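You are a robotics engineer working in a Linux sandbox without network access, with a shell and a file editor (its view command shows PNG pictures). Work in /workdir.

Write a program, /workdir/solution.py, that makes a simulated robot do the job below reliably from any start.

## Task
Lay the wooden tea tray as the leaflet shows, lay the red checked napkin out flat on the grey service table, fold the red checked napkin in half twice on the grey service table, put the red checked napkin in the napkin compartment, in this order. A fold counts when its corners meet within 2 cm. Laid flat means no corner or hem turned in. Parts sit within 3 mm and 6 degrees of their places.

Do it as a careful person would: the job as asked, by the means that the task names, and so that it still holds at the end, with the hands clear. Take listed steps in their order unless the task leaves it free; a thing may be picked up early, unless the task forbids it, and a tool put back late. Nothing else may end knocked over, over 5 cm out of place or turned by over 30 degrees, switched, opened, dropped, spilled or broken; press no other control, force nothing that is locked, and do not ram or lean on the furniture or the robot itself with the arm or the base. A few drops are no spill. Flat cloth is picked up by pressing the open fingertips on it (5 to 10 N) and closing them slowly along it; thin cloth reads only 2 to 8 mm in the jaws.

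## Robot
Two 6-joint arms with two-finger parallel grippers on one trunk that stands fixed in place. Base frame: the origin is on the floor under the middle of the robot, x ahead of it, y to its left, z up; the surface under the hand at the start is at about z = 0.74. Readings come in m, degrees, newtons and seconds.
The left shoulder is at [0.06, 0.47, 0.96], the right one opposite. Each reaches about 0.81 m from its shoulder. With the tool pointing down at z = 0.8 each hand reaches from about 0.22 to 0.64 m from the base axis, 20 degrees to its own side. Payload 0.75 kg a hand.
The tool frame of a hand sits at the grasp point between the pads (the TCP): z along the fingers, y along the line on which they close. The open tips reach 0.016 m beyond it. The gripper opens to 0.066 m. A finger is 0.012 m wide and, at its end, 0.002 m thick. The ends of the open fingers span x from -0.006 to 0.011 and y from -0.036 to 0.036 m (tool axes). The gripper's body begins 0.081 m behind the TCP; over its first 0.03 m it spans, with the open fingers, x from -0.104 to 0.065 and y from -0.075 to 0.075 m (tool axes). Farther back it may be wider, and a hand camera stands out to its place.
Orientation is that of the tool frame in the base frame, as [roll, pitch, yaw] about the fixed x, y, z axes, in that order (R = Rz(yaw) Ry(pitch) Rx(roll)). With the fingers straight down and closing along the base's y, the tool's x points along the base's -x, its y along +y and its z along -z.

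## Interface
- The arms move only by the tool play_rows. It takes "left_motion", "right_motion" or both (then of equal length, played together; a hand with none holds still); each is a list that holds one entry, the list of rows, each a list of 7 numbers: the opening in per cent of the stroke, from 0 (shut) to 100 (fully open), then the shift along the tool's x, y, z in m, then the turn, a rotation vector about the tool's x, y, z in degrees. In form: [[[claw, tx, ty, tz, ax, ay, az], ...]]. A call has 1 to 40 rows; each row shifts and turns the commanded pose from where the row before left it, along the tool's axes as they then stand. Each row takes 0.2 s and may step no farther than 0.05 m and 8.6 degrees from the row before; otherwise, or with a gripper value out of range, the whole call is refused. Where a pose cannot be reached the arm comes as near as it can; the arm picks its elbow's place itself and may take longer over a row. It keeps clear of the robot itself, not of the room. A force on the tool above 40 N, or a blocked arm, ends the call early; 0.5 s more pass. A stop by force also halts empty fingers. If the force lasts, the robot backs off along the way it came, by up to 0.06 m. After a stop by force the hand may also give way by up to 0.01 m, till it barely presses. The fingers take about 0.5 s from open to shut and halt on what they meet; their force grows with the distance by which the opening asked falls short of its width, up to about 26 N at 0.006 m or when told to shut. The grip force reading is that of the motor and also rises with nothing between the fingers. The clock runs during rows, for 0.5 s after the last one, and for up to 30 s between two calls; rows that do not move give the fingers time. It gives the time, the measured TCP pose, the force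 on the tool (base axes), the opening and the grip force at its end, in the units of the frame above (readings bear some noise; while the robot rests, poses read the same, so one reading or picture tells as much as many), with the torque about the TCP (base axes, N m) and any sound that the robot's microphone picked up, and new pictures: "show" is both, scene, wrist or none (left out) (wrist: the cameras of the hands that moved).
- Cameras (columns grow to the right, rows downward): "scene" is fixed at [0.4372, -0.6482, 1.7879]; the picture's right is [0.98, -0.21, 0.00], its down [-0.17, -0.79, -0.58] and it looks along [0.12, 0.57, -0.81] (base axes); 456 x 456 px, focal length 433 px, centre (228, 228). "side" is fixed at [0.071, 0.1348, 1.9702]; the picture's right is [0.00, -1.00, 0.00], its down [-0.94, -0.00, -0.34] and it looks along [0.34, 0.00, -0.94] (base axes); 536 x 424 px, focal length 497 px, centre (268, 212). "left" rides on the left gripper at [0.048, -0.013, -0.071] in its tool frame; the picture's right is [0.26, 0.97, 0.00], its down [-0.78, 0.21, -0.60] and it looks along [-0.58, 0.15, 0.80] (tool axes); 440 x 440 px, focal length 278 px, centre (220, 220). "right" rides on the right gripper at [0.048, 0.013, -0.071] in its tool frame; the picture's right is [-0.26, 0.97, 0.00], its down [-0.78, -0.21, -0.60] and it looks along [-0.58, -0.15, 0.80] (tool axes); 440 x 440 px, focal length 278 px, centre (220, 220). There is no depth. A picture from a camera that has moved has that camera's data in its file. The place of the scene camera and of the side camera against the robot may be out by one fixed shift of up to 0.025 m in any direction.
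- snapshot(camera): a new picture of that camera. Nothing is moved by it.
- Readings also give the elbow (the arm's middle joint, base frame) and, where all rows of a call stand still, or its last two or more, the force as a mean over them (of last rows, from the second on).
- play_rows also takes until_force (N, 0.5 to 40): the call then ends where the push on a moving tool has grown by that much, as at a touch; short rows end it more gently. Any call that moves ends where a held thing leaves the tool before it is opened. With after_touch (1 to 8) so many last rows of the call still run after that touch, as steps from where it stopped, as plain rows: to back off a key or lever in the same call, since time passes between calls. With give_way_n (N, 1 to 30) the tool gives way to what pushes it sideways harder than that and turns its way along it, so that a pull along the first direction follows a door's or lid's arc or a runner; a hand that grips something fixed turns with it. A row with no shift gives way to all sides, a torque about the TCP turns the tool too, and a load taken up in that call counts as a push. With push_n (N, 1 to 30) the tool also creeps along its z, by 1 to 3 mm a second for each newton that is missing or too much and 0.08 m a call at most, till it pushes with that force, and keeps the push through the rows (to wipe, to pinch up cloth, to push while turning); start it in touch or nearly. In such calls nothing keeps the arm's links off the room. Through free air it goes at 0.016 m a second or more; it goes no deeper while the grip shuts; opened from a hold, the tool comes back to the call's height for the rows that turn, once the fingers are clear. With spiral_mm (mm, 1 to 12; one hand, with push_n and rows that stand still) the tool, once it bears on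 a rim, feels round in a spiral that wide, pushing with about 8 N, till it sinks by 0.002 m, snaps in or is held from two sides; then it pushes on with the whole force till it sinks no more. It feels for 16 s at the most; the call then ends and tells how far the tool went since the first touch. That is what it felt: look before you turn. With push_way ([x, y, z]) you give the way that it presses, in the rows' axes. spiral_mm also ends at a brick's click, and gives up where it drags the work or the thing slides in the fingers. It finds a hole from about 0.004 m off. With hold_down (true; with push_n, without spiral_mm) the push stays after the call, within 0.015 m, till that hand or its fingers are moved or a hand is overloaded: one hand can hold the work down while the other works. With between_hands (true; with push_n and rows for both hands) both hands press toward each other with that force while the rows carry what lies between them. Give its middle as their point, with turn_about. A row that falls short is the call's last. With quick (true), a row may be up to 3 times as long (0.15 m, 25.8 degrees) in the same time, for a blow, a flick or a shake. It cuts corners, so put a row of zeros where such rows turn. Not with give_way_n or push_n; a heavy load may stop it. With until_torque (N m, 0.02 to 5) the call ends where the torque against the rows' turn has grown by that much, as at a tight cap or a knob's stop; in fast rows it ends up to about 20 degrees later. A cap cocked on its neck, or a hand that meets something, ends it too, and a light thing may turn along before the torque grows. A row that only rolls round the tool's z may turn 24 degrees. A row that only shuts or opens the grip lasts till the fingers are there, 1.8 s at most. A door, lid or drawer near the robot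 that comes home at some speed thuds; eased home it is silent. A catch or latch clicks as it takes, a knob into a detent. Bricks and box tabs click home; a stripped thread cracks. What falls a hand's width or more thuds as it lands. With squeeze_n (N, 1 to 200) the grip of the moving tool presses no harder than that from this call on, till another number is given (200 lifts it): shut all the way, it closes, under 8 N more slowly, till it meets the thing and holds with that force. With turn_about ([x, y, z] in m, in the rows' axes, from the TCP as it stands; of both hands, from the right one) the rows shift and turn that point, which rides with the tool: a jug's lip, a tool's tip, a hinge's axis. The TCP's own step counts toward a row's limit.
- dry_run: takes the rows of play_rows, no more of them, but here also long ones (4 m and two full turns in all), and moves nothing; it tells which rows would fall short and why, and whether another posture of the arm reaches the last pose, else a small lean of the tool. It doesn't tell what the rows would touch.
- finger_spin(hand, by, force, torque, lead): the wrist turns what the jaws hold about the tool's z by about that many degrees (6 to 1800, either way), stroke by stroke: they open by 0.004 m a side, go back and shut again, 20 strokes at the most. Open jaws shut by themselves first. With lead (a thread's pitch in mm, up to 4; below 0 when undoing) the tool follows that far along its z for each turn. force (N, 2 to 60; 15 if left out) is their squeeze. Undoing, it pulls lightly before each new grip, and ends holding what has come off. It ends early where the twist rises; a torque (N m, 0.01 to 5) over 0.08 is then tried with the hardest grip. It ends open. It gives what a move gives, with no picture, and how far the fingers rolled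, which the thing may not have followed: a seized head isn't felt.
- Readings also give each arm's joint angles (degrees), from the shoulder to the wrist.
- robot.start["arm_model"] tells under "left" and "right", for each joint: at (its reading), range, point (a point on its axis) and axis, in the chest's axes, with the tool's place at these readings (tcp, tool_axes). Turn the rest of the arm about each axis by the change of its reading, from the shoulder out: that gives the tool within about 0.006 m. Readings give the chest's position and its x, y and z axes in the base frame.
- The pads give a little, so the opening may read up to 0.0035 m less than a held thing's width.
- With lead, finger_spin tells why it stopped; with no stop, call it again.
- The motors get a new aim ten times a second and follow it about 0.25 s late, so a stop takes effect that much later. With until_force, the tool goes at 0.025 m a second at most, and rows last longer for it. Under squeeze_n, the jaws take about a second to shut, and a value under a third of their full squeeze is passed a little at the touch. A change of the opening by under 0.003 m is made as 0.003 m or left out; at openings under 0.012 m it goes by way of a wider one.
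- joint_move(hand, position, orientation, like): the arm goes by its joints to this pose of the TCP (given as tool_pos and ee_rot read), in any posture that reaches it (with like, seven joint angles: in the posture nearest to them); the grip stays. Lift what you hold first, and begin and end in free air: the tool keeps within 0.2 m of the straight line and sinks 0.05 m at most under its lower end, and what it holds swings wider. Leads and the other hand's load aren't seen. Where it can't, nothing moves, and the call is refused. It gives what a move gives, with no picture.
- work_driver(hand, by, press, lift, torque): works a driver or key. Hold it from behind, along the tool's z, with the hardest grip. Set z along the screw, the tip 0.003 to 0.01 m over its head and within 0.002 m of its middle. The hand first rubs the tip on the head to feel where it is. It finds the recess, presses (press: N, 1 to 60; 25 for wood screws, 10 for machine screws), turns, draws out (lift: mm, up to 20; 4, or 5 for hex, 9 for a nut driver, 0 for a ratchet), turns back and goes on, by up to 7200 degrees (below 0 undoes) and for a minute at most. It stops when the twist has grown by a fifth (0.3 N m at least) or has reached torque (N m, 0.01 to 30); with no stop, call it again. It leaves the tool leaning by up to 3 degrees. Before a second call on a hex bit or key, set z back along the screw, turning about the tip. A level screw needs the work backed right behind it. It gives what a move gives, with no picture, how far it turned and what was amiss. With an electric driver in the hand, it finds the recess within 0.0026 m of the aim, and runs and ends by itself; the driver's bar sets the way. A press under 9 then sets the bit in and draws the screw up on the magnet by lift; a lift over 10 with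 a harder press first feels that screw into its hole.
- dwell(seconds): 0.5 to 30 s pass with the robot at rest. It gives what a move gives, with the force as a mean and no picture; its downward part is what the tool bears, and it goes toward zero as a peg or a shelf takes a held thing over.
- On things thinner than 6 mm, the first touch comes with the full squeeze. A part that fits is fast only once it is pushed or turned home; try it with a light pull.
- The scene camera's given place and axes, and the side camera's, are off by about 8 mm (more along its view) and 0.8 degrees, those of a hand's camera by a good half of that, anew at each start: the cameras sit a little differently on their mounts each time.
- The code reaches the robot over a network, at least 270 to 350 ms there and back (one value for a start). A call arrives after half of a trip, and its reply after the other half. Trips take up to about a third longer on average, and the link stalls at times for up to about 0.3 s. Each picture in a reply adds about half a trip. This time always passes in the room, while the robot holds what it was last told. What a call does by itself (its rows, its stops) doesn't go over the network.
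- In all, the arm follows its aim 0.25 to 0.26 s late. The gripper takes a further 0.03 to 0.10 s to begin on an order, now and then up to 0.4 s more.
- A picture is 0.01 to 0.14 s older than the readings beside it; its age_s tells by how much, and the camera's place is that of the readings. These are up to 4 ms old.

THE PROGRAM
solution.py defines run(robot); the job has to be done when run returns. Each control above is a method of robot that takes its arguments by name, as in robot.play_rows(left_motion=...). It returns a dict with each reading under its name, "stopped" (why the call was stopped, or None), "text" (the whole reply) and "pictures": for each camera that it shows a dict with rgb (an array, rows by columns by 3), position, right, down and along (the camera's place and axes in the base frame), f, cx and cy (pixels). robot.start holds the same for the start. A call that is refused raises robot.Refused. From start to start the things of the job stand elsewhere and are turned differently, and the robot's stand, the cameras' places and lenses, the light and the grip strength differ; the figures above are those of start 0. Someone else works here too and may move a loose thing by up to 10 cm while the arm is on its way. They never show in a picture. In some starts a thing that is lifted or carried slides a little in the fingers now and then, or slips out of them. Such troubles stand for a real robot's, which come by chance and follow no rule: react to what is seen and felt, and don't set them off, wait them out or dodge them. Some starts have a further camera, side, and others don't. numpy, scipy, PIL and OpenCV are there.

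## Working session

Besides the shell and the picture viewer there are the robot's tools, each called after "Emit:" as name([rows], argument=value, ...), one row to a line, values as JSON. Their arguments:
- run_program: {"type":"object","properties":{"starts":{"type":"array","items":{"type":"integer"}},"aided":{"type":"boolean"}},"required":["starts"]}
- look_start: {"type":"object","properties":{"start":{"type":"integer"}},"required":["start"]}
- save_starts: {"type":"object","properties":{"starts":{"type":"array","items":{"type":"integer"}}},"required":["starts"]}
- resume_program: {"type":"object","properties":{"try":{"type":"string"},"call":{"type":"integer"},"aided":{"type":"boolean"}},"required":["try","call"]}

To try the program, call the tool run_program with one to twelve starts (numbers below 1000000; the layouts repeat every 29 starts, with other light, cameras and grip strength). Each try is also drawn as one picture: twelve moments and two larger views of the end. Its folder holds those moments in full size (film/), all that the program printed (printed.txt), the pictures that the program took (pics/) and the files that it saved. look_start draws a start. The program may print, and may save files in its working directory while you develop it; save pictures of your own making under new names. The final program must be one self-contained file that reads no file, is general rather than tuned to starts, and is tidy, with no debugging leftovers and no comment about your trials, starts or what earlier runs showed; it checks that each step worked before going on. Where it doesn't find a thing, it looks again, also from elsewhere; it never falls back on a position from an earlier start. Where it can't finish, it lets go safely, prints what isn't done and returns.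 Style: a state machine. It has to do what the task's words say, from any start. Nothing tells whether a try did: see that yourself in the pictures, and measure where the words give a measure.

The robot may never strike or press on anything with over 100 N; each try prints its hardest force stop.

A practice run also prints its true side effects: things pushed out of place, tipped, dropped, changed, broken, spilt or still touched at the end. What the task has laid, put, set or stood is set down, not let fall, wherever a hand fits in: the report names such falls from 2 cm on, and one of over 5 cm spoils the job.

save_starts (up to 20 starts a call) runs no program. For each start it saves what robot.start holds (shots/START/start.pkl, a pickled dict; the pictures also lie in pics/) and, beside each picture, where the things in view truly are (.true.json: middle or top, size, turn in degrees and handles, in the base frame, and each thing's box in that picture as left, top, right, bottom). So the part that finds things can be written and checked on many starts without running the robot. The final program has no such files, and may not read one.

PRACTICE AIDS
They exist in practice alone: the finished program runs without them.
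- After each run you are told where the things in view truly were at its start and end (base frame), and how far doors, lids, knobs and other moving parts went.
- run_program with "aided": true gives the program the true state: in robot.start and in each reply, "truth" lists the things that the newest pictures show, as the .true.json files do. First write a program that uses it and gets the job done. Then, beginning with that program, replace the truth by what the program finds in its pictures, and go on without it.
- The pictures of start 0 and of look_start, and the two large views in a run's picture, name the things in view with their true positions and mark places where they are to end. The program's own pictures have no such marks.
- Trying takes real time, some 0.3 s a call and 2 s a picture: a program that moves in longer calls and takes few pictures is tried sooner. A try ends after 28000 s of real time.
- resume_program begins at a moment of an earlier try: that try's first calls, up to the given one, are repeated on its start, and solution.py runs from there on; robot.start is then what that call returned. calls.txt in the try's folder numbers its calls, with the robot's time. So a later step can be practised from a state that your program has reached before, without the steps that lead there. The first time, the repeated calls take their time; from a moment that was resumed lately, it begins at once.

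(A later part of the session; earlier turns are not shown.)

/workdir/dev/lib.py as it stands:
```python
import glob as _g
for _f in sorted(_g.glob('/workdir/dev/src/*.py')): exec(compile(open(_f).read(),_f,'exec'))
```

```bash
cd /workdir/dev; cat src/f_napkin.py src/g_folding.py src/y_job.py
```

```text
# ---------------------------------------------------------------- seeing the napkin

NAPKIN_SIDE = 0.322


def disc(radius):
    size = 2 * int(round(radius)) + 1
    return cv2.getStructuringElement(cv2.MORPH_ELLIPSE, (size, size))


def largest_patch(mask):
    labels, count = ndimage.label(mask)
    if count == 0:
        return mask.astype(bool)
    return labels == 1 + np.argmax(np.bincount(labels.ravel())[1:])


def red_and_pale(view, plan, clear):
    """Two maps over a plan, each 1 at its threshold: the napkin's red checks, and its pale stripes and hem."""
    smooth = np.log(cv2.GaussianBlur(view.rgb.astype(np.float32), (0, 0), 0.8) + 4)
    pixels = view.project(plan.points)
    colour = np.dstack([sample(smooth[..., k], pixels) for k in range(3)])
    r, g, b = np.moveaxis(colour, 2, 0)
    rough = ((r - g) - 1.5 * np.maximum(g - b, 0) > 0.3) & clear
    gap = plan.cell * ndimage.distance_transform_edt(~(rough | ((r - b > 0.35) & clear)))
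    around = (gap > 0.015) & (gap < 0.05) & clear
    table = np.median(colour[around], 0) if around.any() else np.full(3, np.median(g))
    r, g, b = np.moveaxis(colour - table, 2, 0)
    return ((r - g) - 2 * np.maximum(g - b, 0)) / 0.35, (r + (r - g) - 2 * np.maximum(g - b - 0.1, 0)) / 0.35


class Cloth:
    """The napkin's footprint on a level plane round a point, put together from one or more pictures."""

    def __init__(self, views, near, span=0.36, z=TABLE_Z + 0.001):
        self.plan = plan = Plan(near[:2] - span, near[:2] + span, 0.0015, z)
        weight, red, pale = 1e-6, 0.0, 0.0
        for view in views:
            sight, clear = plan.points - view.camera.p, plan.laid(view, view.clear) > 0.99
            share = clear * (-sight[..., 2] / np.sum(sight ** 2, -1) ** 1.5) ** 2
            maps = np.clip(red_and_pale(view, plan, clear), -1, 2)
            weight, red, pale = weight + share, red + share * maps[0], pale + share * maps[1]
        self.seen, self.red, self.pale = weight > 1e-3, red / weight, pale / weight
        checks = cv2.morphologyEx((self.red > 1).astype(np.uint8), cv2.MORPH_OPEN, disc(1))
        core = largest_patch(cv2.morphologyEx(checks, cv2.MORPH_CLOSE, disc(7)))
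        border = (ndimage.distance_transform_edt(~core) < 0.02 / plan.cell) & (self.pale > 1)
        whole = cv2.morphologyEx((core | border).astype(np.uint8), cv2.MORPH_CLOSE, disc(2))
        self.mask = ndimage.binary_fill_holes(largest_patch(cv2.morphologyEx(whole, cv2.MORPH_OPEN, disc(2))))
        self.area = self.mask.sum() * plan.cell ** 2
        if self.area < 0.001:
            raise Trouble("the napkin is not in sight")
        contour = max(cv2.findContours(self.mask.astype(np.uint8), cv2.RETR_EXTERNAL, cv2.CHAIN_APPROX_NONE)[0], key=len)
        self.rim = plan.at(contour[:, 0, ::-1])
        self.centre = plan.points[self.mask].mean(0)
        self.yaw = wrap(cv2.minAreaRect(self.rim[:, :2].astype(np.float32))[2], 90)
        self.corners = np.array([self.corner(self.yaw + diagonal) for diagonal in (45, 135, 225, 315)])

    def corner(self, diagonal):
        """Where the two stretches of the rim meet that run up to its farthest point along a bearing."""
        tip = self.rim[np.argmax(self.rim @ heading(diagonal))]
        away = self.rim - tip
        distance, side = np.linalg.norm(away, axis=1), away @ heading(diagonal + 90)
        normals, offsets = [], []
        for sign in (1, -1):
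            points = self.rim[(distance > 0.008) & (distance < 0.05) & (sign * side > 0), :2]
            if len(points) < 5:
                return tip
            normal = np.linalg.svd(points - points.mean(0), full_matrices=False)[2][1]
            normals.append(normal)
            offsets.append(normal @ points.mean(0))
        crossing = at_height(np.linalg.lstsq(np.array(normals), np.array(offsets), rcond=None)[0], tip[2])
        return crossing if norm(crossing - tip) < 0.01 else tip

    def edge(self, start, way, breadth=0.025):
        """How far the cloth reaches from a point along a direction, and how wide a red strip runs along it there.

        The strip is the lower of two layers, showing beyond the pale hem of the upper one.
        """
        steps = np.arange(-0.08, 0.4, 0.0005)
        across = np.linspace(-breadth, breadth, 21)[:, None, None] * np.cross(UP, way)
        cells = self.plan.cells(start + steps[:, None] * way + across)[..., ::-1]
        inside = sample(self.mask.astype(np.float32), cells) > 0.5
        lines, last = np.arange(len(cells)), np.max(np.arange(len(steps)) * inside, 1)
        beyond = cells[lines, np.minimum(last + 10, len(steps) - 1)]
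        lines = lines[(last > 50) & (sample(self.seen.astype(np.float32), beyond) > 0.99)]
        if len(lines) < 4:
            raise Trouble("an edge of the napkin is hidden")
        inward = np.median(sample(self.red, cells[lines[:, None], last[lines, None] - np.arange(6, 50)]), 0)
        hem = inward < 0.6 * np.maximum.accumulate(np.maximum(inward, 1.5))
        return float(np.median(steps[last[lines]])), 0.0005 * (6 + np.argmax(np.r_[hem, True]))


# ---------------------------------------------------------------- handling the napkin

def facing(forward, lean):
    """Tool axes with the camera behind, the fingers leaning forward, and the jaws closing across that."""
    return spin(forward) @ turn([0, -lean, 0]) @ DOWN


def toe(axes):
    """The point between the finger ends that meets the table first, in the tool frame."""
    return TIP - [0.005 * np.clip(axes[2, 0] / 0.1, -1, 1), 0, 0]


def standing_on(point, axes):
    return Pose(point - axes @ toe(axes), axes)


@dataclass
class Span:
    """Both hands on one line over the table, the left one ahead along its bearing, the jaws closing across it."""
    centre: np.ndarray
    bearing: float
    length: float
    leans: tuple
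    cameras_inward: tuple = (False, False)

    def outward(self, hand):
        return heading(self.bearing) * (1 if hand == "left" else -1)

    def end(self, hand, height=0.0):
        return at_height(self.centre + self.length / 2 * self.outward(hand), TABLE_Z + height)

    def through(self, left, right):
        return replace(self, centre=(left + right) / 2, bearing=bearing(left - right), length=norm(level(left - right)))

    def upright(self, hand, height=0.0):
        """A hand's pose at its end of the line, with both fingertips equally high."""
        index, outward = HANDS.index(hand), self.outward(hand)
        lean = self.leans[index]
        return standing_on(self.end(hand, height), facing(bearing(outward), -lean) if self.cameras_inward[index]
                           else facing(bearing(-outward), lean))

    def pose(self, hand, height):
        """The same, rolled about the line no more than the hand's reach demands."""
        upright = self.upright(hand, height)
        rolled = (upright.turned(turn(roll * self.outward(hand)), self.end(hand, height))
                  for roll in sorted(range(-55, 56), key=abs))
        return next((pose for pose in rolled if within_reach(hand, pose)), upright)

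    def poses(self, height):
        return {hand: self.pose(hand, height) for hand in HANDS}


def press_down(rig, goals, opening, push):
    """Sets the open fingertips on the cloth, both of a hand equally; gives the options that keep them pressed."""
    rig.settle({hand: goal.raised(0.014) for hand, goal in goals.items()}, within=0.0015, tries=2)
    paths = {}
    for hand, goal in goals.items():
        outward = unit(level(goal.p - SHOULDERS[hand]))
        braced = goal.turned(turn(0.8 * np.cross(UP, outward)), goal(TIP))
        paths[hand] = [goal.raised(0.006), braced.shifted(-0.003 * outward - 0.004 * UP)]
    rig.follow(paths, step=0.005, rest=1)
    pressed = {"push_n": push, "push_way": unit(sum(-goal.R[2] for goal in goals.values())).tolist()}
    rig.grip(goals, opening, 3, **pressed)
    level_fingers(rig, goals, pressed)
    return pressed


def level_fingers(rig, goals, pressed):
    """Rocks the pressed hands until the line between the fingertips slopes as in the goal poses."""
    for _ in range(2):
        errors = {hand: turn_vector(goals[hand].R @ rig[hand].pose.R.T) @ unit(np.cross(goals[hand].R[:, 1], UP))
                  for hand in goals}
        if max(map(abs, errors.values())) < 0.25:
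            return
        rows = {}
        for hand, error in errors.items():
            axes, claw = rig[hand].pose.R, 100 * rig[hand].claw / FULL_OPENING
            roll = axes.T @ unit(np.cross(axes[:, 1], UP)) * (error + 0.2 * np.sign(error)) * (abs(error) >= 0.25)
            rows[hand] = [[claw, *(TIP - turn(roll) @ TIP), *roll]] + 2 * [[claw] + 6 * [0]]
        rig.play(rows, **pressed)


def gather(rig, hands, pressed, pinned=None):
    """Shuts the pressed fingers slowly; with `pinned`, the finger on that side stays where it is."""
    rows = {}
    for hand in hands:
        widths = np.r_[np.linspace(rig[hand].claw, 0.0125, 9), 0.004, 0.004]
        toward = np.zeros(3) if pinned is None else rig[hand].pose.R.T @ pinned
        rows[hand] = [[100 * after / FULL_OPENING * (after > 0.01), *toward * (before - after) / 2, 0, 0, 0]
                      for before, after in zip(widths, widths[1:])]
        rig[hand].direction[1] = -1
    rig.play(rows, **pressed)


def look_at_edges(rig, span, opening):
    """Hovers low over both ends of a span; gives for each the cloth's edge and the breadth of its bare lower layer."""
    rig.follow({hand: [span.pose(hand, 0.12), span.pose(hand, 0.055)] for hand in HANDS}, opening, rest=1, show=True)
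    found, views = {}, dict(rig.views)
    for hand in HANDS:
        end, outward, pictures = span.end(hand), span.outward(hand), [views[hand]]
        for aside in (0.025, -0.025, None):
            try:
                reach, strip = Cloth(pictures, end, 0.1).edge(end, outward, 0.018)
                break
            except Trouble:
                if aside is None:
                    raise
                rig.go(hand, span.pose(hand, 0.08).shifted(aside * outward), rest=1, show=True)
                pictures.append(rig.views[hand])
        found[hand] = end + reach * outward, strip
    return found


def lay_down(rig, span, way, travel):
    """Draws the hanging napkin along the table until the hands arrive at the span, and lets go of it."""
    stations = [replace(span, centre=span.centre - share * travel * way).poses(height)
                for share, height in ((1, 0.152), (0.67, 0.125), (0.42, 0.085), (0.17, 0.035), (0, 0.012))]
    rig.follow({hand: [stations[0][hand]] for hand in HANDS}, step=0.02, rest=2)
    rig.follow({hand: [station[hand] for station in stations[1:]] for hand in HANDS}, step=0.02, rest=1)
    held = {hand: rig[hand].opening for hand in HANDS}
    rig.grip(HANDS, 0.022, 1)
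    rig.follow({hand: [stations[-1][hand].shifted(ahead * way + up * UP)
                       for ahead, up in ((0.012, 0.006), (0.03, 0.025), (0.02, 0.13))] for hand in HANDS}, step=0.012)
    return held


# ---------------------------------------------------------------- the job as a state machine

HOME = {"left": Pose(np.array([0.33, 0.40, 1.08]), turn([0, 15, 0]) @ DOWN),
        "right": Pose(np.array([0.30, -0.33, 1.05]), turn([0, 12, 0]) @ DOWN)}
TRAY_VIEWS = {"right": [(0.28, 0, 60), (0.22, 20, 20), (0.22, 0, -25), (0.28, 0, -70)],
              "left": [(0.36, 35, -60), (0.42, 20, 0), (0.34, 35, 60), (0.30, 40, 125)]}
TRAY_SEARCH = ((0.45, -0.25), (0.45, -0.45), (0.45, -0.05))


def survey_tray(rig):
    """Finds the tray, and with it the true places of the hand cameras and the arms' joint offsets."""
    survey, mounts = Survey(rig), {hand: [] for hand in HANDS}

    def sight(hand, near, span):
        arm = rig[hand]
        mounts[hand].append(locate_camera(rig.views[hand].picture, arm.given_mount, FULL_OPENING))
        arm.mount = max(mounts[hand], key=lambda found: found[1])[0]
        view = arm.view(rig.views[hand].picture)
        fit = fit_tray(view, spot_tray(view, near, span))
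        if fit.support > 0.8 and fit.seen > 0.3:
            survey.note(hand, view, fit, 0 if survey.marks else survey.new_mark(fit.pose))
            survey.calibrate()

    rig.follow({hand: [HOME[hand]] for hand in HANDS}, opening=FULL_OPENING, step=0.04, rest=1, show=True)
    sight("right", at_height(TRAY_SEARCH[0], TABLE_Z), 0.25)
    for spot in TRAY_SEARCH:
        if not survey.marks:
            rig.travel("right", viewpoint(rig["right"], at_height(spot, TABLE_Z), 0.34), rest=1, show=True)
            sight("right", at_height(spot, TABLE_Z), 0.25)
    if not survey.marks:
        raise Trouble("the tray is not in sight")
    for hand, views in TRAY_VIEWS.items():
        for distance, lean, roll in views:
            pose = viewpoint(rig[hand], survey.marks[0]([0.05, 0, 0.01]), distance, lean, roll)
            if pose:
                rig.travel(hand, pose, rest=1, show=True)
                sight(hand, survey.marks[0].p, 0.08)
        rig.go(hand, rig[hand].pose.raised(0.04), PARKED[hand], step=0.04)
    if min(sum(seen[0] == hand for seen in survey.sightings) for hand in HANDS) < 2:
        raise Trouble("too few clear pictures of the tray")
    return survey


class Job:
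    """Each state is a method that does one step, checks it, and names the state that follows."""

    def __init__(self, robot):
        self.rig = Rig(robot)
        self.waiter = None
        self.corrections = Counter()

    @property
    def part(self):
        return next((part for part in (POT, INFUSER, FILLED_POT, LID, CUP) if part not in self.waiter.laid), None)

    def find_tray(self):
        self.waiter = Waiter(survey_tray(self.rig))
        self.rig.robot.note(cal={h:(self.rig[h].offsets,self.rig[h].shift,self.rig[h].mount.p,self.rig[h].mount.R) for h in HANDS},tray=(self.waiter.room.tray.p,self.waiter.room.tray.R))  # DEV
        return "find_parts"

    def find_parts(self):
        self.rig.robot.tag='survey parts'  # DEV
        missing = self.waiter.search(part for part in PARTS if part not in self.waiter.laid)
        if self.part in missing:
            raise Trouble(f"the {self.part.name} is not in sight")
        return "next_part"

    def next_part(self):
        if self.part is None:
            return "finish"
        if self.part is FILLED_POT:
            parts = self.waiter.room.parts
            parts[FILLED_POT] = parts.pop(POT, None) or parts[FILLED_POT]
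            parts.pop(INFUSER, None)
            return "check_part"
        if self.part not in self.waiter.room.parts:
            return "find_parts"
        near_right = norm(level(self.waiter.room.parts[self.part].p - SHOULDERS["right"])) < 0.64
        return "place_part" if near_right else "hand_over"

    def hand_over(self):
        self.rig.park("right")
        self.waiter.hand_over(self.part)
        return "place_part"

    def place_part(self):
        self.rig.park("left")
        self.waiter.move("right", self.part, self.waiter.place_of(self.part), precise=True)
        return "check_part"

    def check_part(self):
        part = self.part
        miss = self.waiter.miss_of(part)
        if miss > (1.0 if part in (INFUSER, LID) else 0.5 + 0.04 * self.corrections[part]):
            self.corrections[part] += 1
            if self.corrections[part] <= 8:
                return "nudge_pot" if part is FILLED_POT or (part is POT and miss < 3.5) else "place_part"
            print(f"The {part.name} is not quite in its place.")
        self.waiter.laid.append(part)
        return "next_part"

    def nudge_pot(self):
        self.waiter.nudge_pot(self.part)
        return "check_part"

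    def finish(self):
        for hand in HANDS:
            self.rig.park(hand)
        tray=self.waiter.survey.calibrate(); self.rig.robot.note(cal2={h:(self.rig[h].offsets,self.rig[h].shift,self.rig[h].mount.p,self.rig[h].mount.R) for h in HANDS},tray2=(tray.p,tray.R)); print('recal',len(self.waiter.survey.sightings),len(self.waiter.survey.marks))  # DEV
        return "done"

    def let_go(self):
        """Opens both hands where they are and lifts them clear."""
        for hand in HANDS:
            arm = self.rig[hand]
            if arm.pose.p[2] < TRAVEL_HEIGHT:
                self.rig.grip([hand], min(max(arm.claw, arm.opening + 0.016), FULL_OPENING), 2)
                self.rig.go(hand, Pose(at_height(arm.pose.p, TRAVEL_HEIGHT), arm.pose.R), step=0.015)


AFTER_TROUBLE = {"hand_over": "find_parts", "place_part": "find_parts", "nudge_pot": "check_part"}


def run(robot):
    job, state, troubles = Job(robot), "find_tray", Counter()
    while state != "done":
        print('STATE',state,'t %.0f'%robot.last['time'],'n',robot.n)  # DEV
        try:
            state = getattr(job, state)()
        except (Trouble, robot.Refused) as trouble:
            print(f"{state}: {trouble}")
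            job.let_go()
            troubles[state] += 1
            if troubles[state] > 5:
                print(f"Not done: the job stops at the step {state}.")
                state = "done" if state == "finish" else "finish"
            else:
                state = AFTER_TROUBLE.get(state, state)
```

```bash
cd /workdir/dev; cat xp.py xq.py
```

```text
"""cloth experiments"""
from lib import *
import os,sys,glob,pickle
np.set_printoptions(precision=3,suppress=True)
MOCK=os.getcwd()=='/tmp/mock'
def start_no(): 
    import re; m=re.search(r'start(\d+)',os.getcwd()); return int(m.group(1)) if m else int(sys.argv[1])
def level_axes(forward,lean): return spin(forward)@turn([0,-lean,0])@DOWN
def tip_pose(point,R): return Pose(point-R@TIP,R)
def reaching(hand,point,R,about,tilt=0):
    for t in sorted(range(-55,56,1),key=lambda a:abs(a-tilt)):
        P=tip_pose(point,turn(about*t)@R)
        if within_reach(hand,P) and joints_of(hand,P)[2]>33: return P
    print('  NO TILT',hand,point); return tip_pose(point,R)
def pair(c,beta,sep,z,leans=(0,0),flip=False,free=True):
    c=at_height(c,TABLE_Z+z); A={'left':level_axes(beta,-leans[0]) if flip else level_axes(beta+180,leans[0]),'right':level_axes(beta,leans[1])}
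    P={h:c+sg*sep/2*heading(beta) for h,sg in zip(HANDS,(1,-1))}
    return {h:reaching(h,P[h],A[h],heading(beta)) if free else tip_pose(P[h],A[h]) for h in HANDS}
def lay(end,way,beta,sep,leans0,leans1,travel,top,flip=False,low=.012):
    mix=lambda x,y,a:np.array(x)*(1-a)+np.array(y)*a
    return [pair(at_height(end,0)-way*travel*(1-a),beta,sep,low+(top-low)*b,mix(leans0,leans1,a),flip) for a,b in((0,1),(.25,.8),(.55,.48),(.8,.18),(1,0))]
class X(Job):
    def __init__(s,robot):
        super().__init__(robot); s.r=robot
    def N(s): return s.r.truth['red checked napkin']
    def C(s): return np.array(s.N()['own_corners'])
    def snap(s,tag,cams=('side','scene')):
        s.r.tag=tag
        for c in cams:
            if c in s.r.start['pictures']: s.r.snapshot(camera=c)
        C=s.C(); d=lambda i,j:round(norm(C[i]-C[j])*1000)
        print(tag,C[:,:2].tolist(),'top',s.N()['top_z'],'open',s.N()['lies_open'],'d',[d(0,1),d(1,2),d(2,3),d(3,0),d(0,2),d(1,3)])
    def roll(s,h): return np.degrees(s.rig[h].pose.R[2,1])
    def state(s,tag,hands,stop=None):
        print(' ',tag,*['%s z%.1f r%.1f w%.1f f%.0f F%.0f |'%(h[0],(s.rig[h].pose(TIP)[2]-.74)*1000,s.roll(h),s.rig[h].opening*1000,s.rig[h].squeeze,s.rig[h].force[2]) for h in hands],(stop or '')[:70])
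    def pinch(s,G,width=0.05,push=6,rows=8,tag='pinch',ff=.8):
        rig=s.rig; s.r.tag=tag
        for h in G:
            if not within_reach(h,G[h]): print('  UNREACH',h,joints_of(h,G[h]))
        st=rig.follow({h:[G[h].raised(.12),G[h].raised(.03)] for h in G},opening=width,rest=1,show=True)
        if st: print('  ST',st)
        rig.settle({h:G[h].raised(.015) for h in G},within=.0015,tries=2)
        pre={h:G[h].turned(turn(ff*heading(90+bearing(G[h].p-SHOULDERS[h]))),G[h](TIP)) for h in G}
        st=rig.follow({h:[G[h].raised(.004),pre[h].raised(-.006)] for h in G},step=.007,rest=1); s.state('down',G,st)
        way=list(map(float,unit(sum(g.R.T@-UP for g in G.values()))))
        st=rig.grip(G,width,3,push_n=push,push_way=way); s.state('press',G,st)
        for k in range(2):
            if max(abs(s.roll(h)) for h in G)<.25: break
            R={}
            for h in G:
                ax=rig[h].pose.R.T@unit(np.cross(rig[h].pose.R[:,1],UP)); r=s.roll(h); v=-ax*(r+.2*np.sign(r))*(abs(r)>=.25)
                R[h]=[[100*width/FULL_OPENING,*(TIP-turn(v)@TIP),*v]]+2*[[100*width/FULL_OPENING]+6*[0]]
            st=rig.play(R,push_n=push,push_way=way); s.state('level',G,st)
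        ramp=list(np.linspace(width,.0125,rows+1)[1:])+[0,0]
        st=rig.play({h:[[100*w/FULL_OPENING]+6*[0] for w in ramp] for h in G},push_n=push,push_way=way,show=True); s.state('shut',G,st)
        for h in G: rig[h].direction[1]=-1
        s.tips={h:rig[h].pose(TIP) for h in G}
        st=rig.follow({h:[Pose(at_height(rig[h].pose.p,G[h].p[2]+.03),G[h].R)] for h in G},opening=0,step=.008,rest=1,show=True); s.state('lifted',G,st)
        return all(rig[h].opening>.0007 for h in G)
    def keys(s,K,tag,step=.02,cams=('scene',),**kw):
        s.r.tag=tag; st=s.rig.follow({h:[k[h] for k in K] for h in K[0]},step=step,show=True,**kw); s.state(tag,K[0],st); s.snap(tag,cams)
    def let_go(s,G,way,tag):
        rig=s.rig; s.r.tag=tag
        rig.grip(G,.022,1)
        rig.follow({h:[G[h].shifted(.012*way).raised(.006),G[h].shifted(.03*way).raised(.025),G[h].shifted(.02*way).raised(.13)] for h in G},step=.012)
    def hover(s,tag,c=(.38,.05)):
        s.r.tag=tag; P=pair(np.array(c),90,.36,.25,(0,0))
        s.rig.follow({h:[P[h]] for h in P},opening=FULL_OPENING,rest=1,show=True)
        s.snap(tag)
    def calib(s):
        for f in sorted(glob.glob(f'/workdir/runs/*_start{start_no()}/log.pkl'))[::-1]:
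            try: n=[e['notes'] for e in pickle.load(open(f,'rb')) if isinstance(e,dict) and 'cal' in e.get('notes',{})][-1]
            except Exception: continue
            for h in HANDS: a=s.rig[h]; a.offsets,a.shift,p,R=n['cal'][h]; a.mount=Pose(p,R)
            s.tray=Pose(*n['tray']); s.r.note(**n); return
        if MOCK: s.tray=Pose(np.array([.44,-.28,.74]))
        s.survey(); T=s.r.truth.get('wooden tea tray')
        print('tray',(s.tray.p-T['centre'])[:2]*1000,bearing(s.tray.R[:,0])); s.r.note(cal={h:(s.rig[h].offsets,s.rig[h].shift,s.rig[h].mount.p,s.rig[h].mount.R) for h in HANDS},tray=(s.tray.p,s.tray.R))
    def see(s,tag,c=(.38,.05),cams=('side','scene')):
        s.r.tag=tag; P=pair(np.array(c),90,.36,.25,(0,0))
        s.rig.follow({h:[P[h]] for h in P},opening=FULL_OPENING,rest=1,show=True)
        V=list(s.rig.views.values()); s.snap(tag,cams)
        if MOCK:
            import types; C=np.array([[.5,.2,.741],[.34,.2,.741],[.34,-.1,.741],[.5,-.1,.741]])
            return types.SimpleNamespace(corners=C,centre=C.mean(0),yaw=0,edge=lambda *a:.08)
        return Cloth(V)
    def sweep(s,pin,way,width=.045,push=3,tilt=3,tag='sweep'):
        """inner finger pins at pin; the outer one lies along way"""
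        rig=s.rig; s.r.tag=tag; h='right'; b=bearing(way)+90
        R=turn(heading(b)*tilt)@level_axes(b,5); G=tip_pose(at_height(pin+way*width/2,TABLE_Z),R)
        rig.go(h,G.raised(.12),G.raised(.04),opening=width,rest=1,show=True); rig.settle({h:G.raised(.03)},within=.0015,tries=2)
        st=rig.go(h,G.raised(.008),G.raised(-.003),step=.007,rest=1,show=True); s.state('down',[h],st)
        down=list(map(float,R.T@-UP)); st=rig.grip([h],width,3,push_n=push,push_way=down); s.state('press',[h],st)
        ramp=np.r_[np.linspace(width,.0125,9),0.004,0.004]; d=R.T@-way
        rows=[[100*(w if w>.005 else 0)/FULL_OPENING,*(d*(a-w)/2),0,0,0] for a,w in zip(ramp,ramp[1:])]
        st=rig.play({h:rows},push_n=push,push_way=down,show=True); s.state('shut',[h],st); rig[h].direction[1]=-1
        s.held=rig[h].pose(TIP)
        st=rig.go(h,Pose(at_height(rig[h].pose.p,G.p[2]+.025),level_axes(b,5)),opening=0,step=.008,rest=1,show=True); s.state('lifted',[h],st)
        return rig[h].opening>.0007
"""cloth experiments, second set"""
from xp import *
SPH=np.array([[0,y,-.095,.024] for y in(-.052,-.026,0,.026,.052)]+[[-.045,0,-.105,.025],[-.078,0,-.1,.03],[.048,0,-.078,.022],[0,0,-.135,.035],[0,0,-.17,.03],[0,0,-.2,.035],[0,.025,-.055,.022],[0,-.025,-.055,.022],[0,0,-.02,.02]])
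def balls(h,P):
    j=joints_of(h,P); el=SHOULDERS[h]+UPPER_ARM*(spin(j[0])@turn([0,-j[1],0]))[:,0]; w=P([0,0,-.2])
    return np.r_[P(SPH[:,:3]),w+np.linspace(.15,1,7)[:,None]*(el-w)],np.r_[SPH[:,3],[.035]*7]
def clearance(A,B):
    (a,ra),(b,rb)=balls('left',A),balls('right',B); return (np.linalg.norm(a[:,None]-b,axis=2)-ra[:,None]-rb).min()
def floor_gap(h,P): a,r=balls(h,P); return (a[:,2]-r)[:11].min()-TABLE_Z
def tilted(h,point,R,about=None):
    ax=np.cross(unit(level(point-SHOULDERS[h])),UP) if about is None else about
    for t in sorted(range(-60,61),key=abs):
        P=tip_pose(point,turn(ax*t)@R)
        if within_reach(h,P): return P
    print('  NO TILT',h,point); return tip_pose(point,R)
def see(s,tag,c=(.38,.05),cams=('scene',)):
    s.r.tag=tag; P=Span(np.array([*c,0]),90,.36,(0,0)).poses(.25)
    s.rig.follow({h:[P[h]] for h in P},opening=FULL_OPENING,rest=1,show=True)
    V=list(s.rig.views.values()); s.snap(tag,cams)
    if MOCK:
        import types; C=np.array([[.42,.2,.741],[.26,.2,.741],[.26,-.12,.741],[.42,-.12,.741]])
        return types.SimpleNamespace(corners=C,centre=C.mean(0),yaw=0,edge=lambda *a:(.08,.01))
    return Cloth(V,np.array([*c,0]))
def edges(s,span,w):
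    if MOCK: return {h:(span.end(h)+.01*span.outward(h),.01) for h in HANDS}
    E=look_at_edges(s.rig,span,w); return E
def grab(s,span,w,push=6):
    rig=s.rig; G={h:span.upright(h) for h in HANDS}
    pressed=press_down(rig,G,w,push); gather(rig,HANDS,pressed)
    span=span.through(*[rig[h].pose(toe(G[h].R)) for h in HANDS])
    st=rig.follow({h:[span.pose(h,.03)] for h in HANDS},opening=0,step=.008,rest=1)
    return span if all(rig[h].opening>.0007 for h in G) else None
def fold1(s,y=.06,b=90):
    rig=s.rig; cl=see(s,'start',(.42,.05),()); C=cl.corners[np.argsort(cl.corners@heading(cl.yaw+90))]
    span=Span(None,0,0,(8,8)).through(C[2:].mean(0),C[:2].mean(0)); span.length-=.03
    s.r.tag='pinch'; E=edges(s,span,.045); span=span.through(*[E[h][0]-.015*span.outward(h) for h in HANDS])
    span=grab(s,span,.045)
    if not span: raise Trouble('no pinch')
    end=replace(span,centre=np.array([max(.41,s.tray.p[0]-.208+.175),max(.02,s.tray.p[1]+.123+.172),0]),bearing=b,leans=(10,20))
    s.r.tag='F1 low'; rig.follow({h:[replace(span,leans=(12,18)).pose(h,.16)] for h in HANDS},step=.02)
    lay_down(rig,end,heading(b-90),.24); return see(s,'F1 done',(.38,.06),())
def sweep(s,h,pin,inward,forward,lean,roll,w=.05,push=5,via=None):
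    """roll<0: outer finger lower"""
    rig=s.rig; pin=at_height(pin,TABLE_Z)
    for l in range(lean,55):
        R=facing(forward,l); G=standing_on(pin-inward*w/2,R).turned(turn(roll*np.cross(UP,inward)),pin)
        if within_reach(h,G): break
    o='left' if h=='right' else 'right'; cl=lambda P:round(1000*clearance(**dict(zip('AB',(P,rig[o].pose) if h=='left' else (rig[o].pose,P)))))
    rig.go(h,G.raised(.1).shifted(0 if via is None else via),G.raised(.04),opening=w,rest=1,show=True)
    pressed=press_down(rig,{h:G},w,push); z0=rig[h].pose(toe(R))
    gather(rig,[h],pressed,inward); p=rig[h].pose(toe(R)); w0=rig[h].opening
    print('  sweep',h,'lean',l,'clear',cl(G),cl(G.raised(.04)),'floor',round(floor_gap(h,G)*1000),'land',np.round((z0+inward*w/2-pin)*1000,1),'shut',np.round((p-pin)*1000,1),'w',w0)
    return at_height(rig[h].pose(TIP),TABLE_Z),facing(forward,l)
def mirror(P,m,n): return P-2*((P-m)@n)*n
def report(s,tag,cam='scene'):
    s.r.tag=tag; s.r.snapshot(camera=cam); rig=s.rig; A,B=[rig[h].pose(TIP) for h in HANDS]; u=unit(level(A-B)); n=np.cross(UP,u); C=s.C()
    P=np.round(np.c_[(C-B)@u,(C-B)@n,(B-C)[:,2]]*1000).astype(int); d=np.linalg.norm(C[:,None]-C,axis=2)*1000
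    print('R',tag,'sep',round(norm(A-B)*1000),'w',*[round(rig[h].opening*1e4) for h in HANDS],'|',*[','.join(map(str,p if p[2]>60 else p[:2])) for p in P],'| max',round(d.max()) if d.max()<200 else (round(d[0,3]),round(d[1,2])))
def rolled(span,h,z,want):
    P=span.upright(h,z); ax=heading(span.bearing)
    for r in sorted(range(-60,61),key=lambda r:abs(r-want)):
        Q=P.turned(turn(r*ax),span.end(h,z))
        if within_reach(h,Q): return Q
    print('  NOREACH',h,span.centre,z); return P
BASE=((.22,.152),(.148,.125),(.092,.085),(.037,.035),(0,.012))
def lay2(s,end,way,prof=BASE,roll=0):
    sg=np.sign(np.cross(heading(end.bearing),-UP)@-way)
    K=[{h:rolled(replace(end,centre=end.centre-d*way),h,z,sg*roll*min(1,i/2)) for h in HANDS} for i,(d,z) in enumerate(prof)]
    s.rig.follow({h:[K[0][h].raised(.012),K[0][h]] for h in HANDS},step=.02,rest=1)
    st=s.rig.follow({h:[k[h] for k in K[1:]] for h in HANDS},step=.02,rest=1)
    if st: print('  STOP',st[:80])
    return K[-1]
def relift(s,end,way,back=.08):
    s.rig.follow({h:[replace(end,centre=end.centre-f*back*way).pose(h,z) for f,z in((.3,.08),(1,.17))] for h in HANDS},step=.025)
def release(s,P,way):
    s.rig.grip(HANDS,.022,1)
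    s.rig.follow({h:[P[h].shifted(a*way+u*UP) for a,u in((.012,.006),(.03,.025),(.02,.13))] for h in HANDS},step=.012)
def carry(s,cl,pin,z=.05,low=.016,tilt=3):
    rig=s.rig; box=s.tray(COMPARTMENT); rig.go('left',PARKED['left'])
    way=heading(cl.yaw-90); P=cl.centre+way*(cl.edge(cl.centre,way,.015)[0]-pin)
    ok=s.sweep(P,way,tilt=tilt)
    if not ok: print('no pinch3'); return
    def one(p,z,b=0): return tip_pose(at_height(p,TABLE_Z+z),level_axes(b,5))
    Y=np.array([0,1,0]); E=one(box-(.088-pin)*Y,low); s.r.tag='C low'
    rig.go('right',one(box+.16*Y,z),one(box+.07*Y,z),one(box-.02*Y,.035),E,step=.02,rest=1)
    rig.grip(['right'],.025,2); rig.go('right',E.shifted(-.008*Y).raised(.03),E.raised(.12),step=.012)
    s.r.tag='C done'; rig.go('right',viewpoint(rig['right'],box,.28,0,0),opening=FULL_OPENING,rest=1,show=True); rig.go('right',PARKED['right']); rel(s,'C done')
def rel(s,tag):
    s.r.tag=tag; s.r.snapshot(camera='scene'); C=s.C(); d=np.linalg.norm(C[:,None]-C,axis=2)*1000
    print('R',tag,*[','.join(map(str,p)) for p in np.round((C-C[2:].mean(0))[:,:2]*1000).astype(int)],'| max',round(d.max()),'top',s.N()['top_z'])
COMB=((.26,.158),(.17,.135),(.10,.09),(.04,.037),(0,.012))
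def fold1b(s,x,y,prof=COMB,li=.012,shift=0):
    rig=s.rig; cl=see(s,'start',(.42,.05),()); C=cl.corners[np.argsort(cl.corners@heading(cl.yaw+90))]
    if not MOCK: C=s.C()[[1,2,0,3]]
    span=Span(None,0,0,(8,8)).through(C[2:].mean(0),C[:2].mean(0)); span.length-=.03; span.centre=span.centre-shift*heading(span.bearing-90)
    s.r.tag='pinch'; E=edges(s,span,.045); span=span.through(E['left'][0]-li*span.outward('left'),E['right'][0]-.012*span.outward('right'))
    span=grab(s,span,.045)
    if not span: raise Trouble('no pinch')
    end=replace(span,centre=np.array([x,y,0]),bearing=90,leans=(10,20)); way=heading(0)
    rig.follow({h:[replace(span,leans=(12,18)).pose(h,.17)] for h in HANDS},step=.02)
    P=lay2(s,end,way,prof); report(s,'F1 low'); release(s,P,way)
def double(s,outer,n,w,drop,push,nudge,lean=10,extra=0):
    """outer: where the outer finger's pad lands; n: inward; drop: outer finger lower by"""
    rig=s.rig; h='right'; R=facing(bearing(n)-90,lean); ax=np.cross(UP,n)
    inner=at_height(outer+w*n,TABLE_Z+.001); flat=standing_on(inner-w/2*n,R)
    G=flat.turned(turn(-np.degrees(drop/w)*ax),inner)
    rig.go(h,G.raised(.04).shifted(-nudge*n),opening=w)
    if nudge>0:
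        A=flat.turned(turn(3*ax),inner); pressed=press_down(rig,{h:A.shifted(-nudge*n)},w,3)
        for k in range(2):
            err=(A.p-rig[h].pose.p)@n
            if err>.001: rig.go(h,rig[h].pose.shifted((err+.001)*n),step=.005,rest=1,**pressed)
        P=rig[h].pose; pressed['push_n']=push
        rig.go(h,P.turned(G.R@P.R.T,P(toe(R))+w/2*n),rest=1,**pressed); level_fingers(rig,{h:G},pressed)
    else: pressed=press_down(rig,{h:G},w,push)
    p0=rig[h].pose(toe(R)); roll=np.degrees(rig[h].pose.R[2,1]); s.r.snapshot(camera=h)
    gather(rig,[h],pressed,n*(1+extra)); p1=rig[h].pose(toe(R)); w1=rig[h].opening
    rig.go(h,standing_on(at_height(p1,TABLE_Z+.04),R),opening=0,step=.01,rest=1,show=True)
    return R,p1,'land %.1f z%.1f roll %.1f inner moved %.1f w %.1f/%.1f'%((p0-w/2*n-outer)@n*1000,(p0[2]-.74)*1000,roll,((p1-p0)@n+w1/2-w/2)*1000,w1*1000,rig[h].opening*1000)
```

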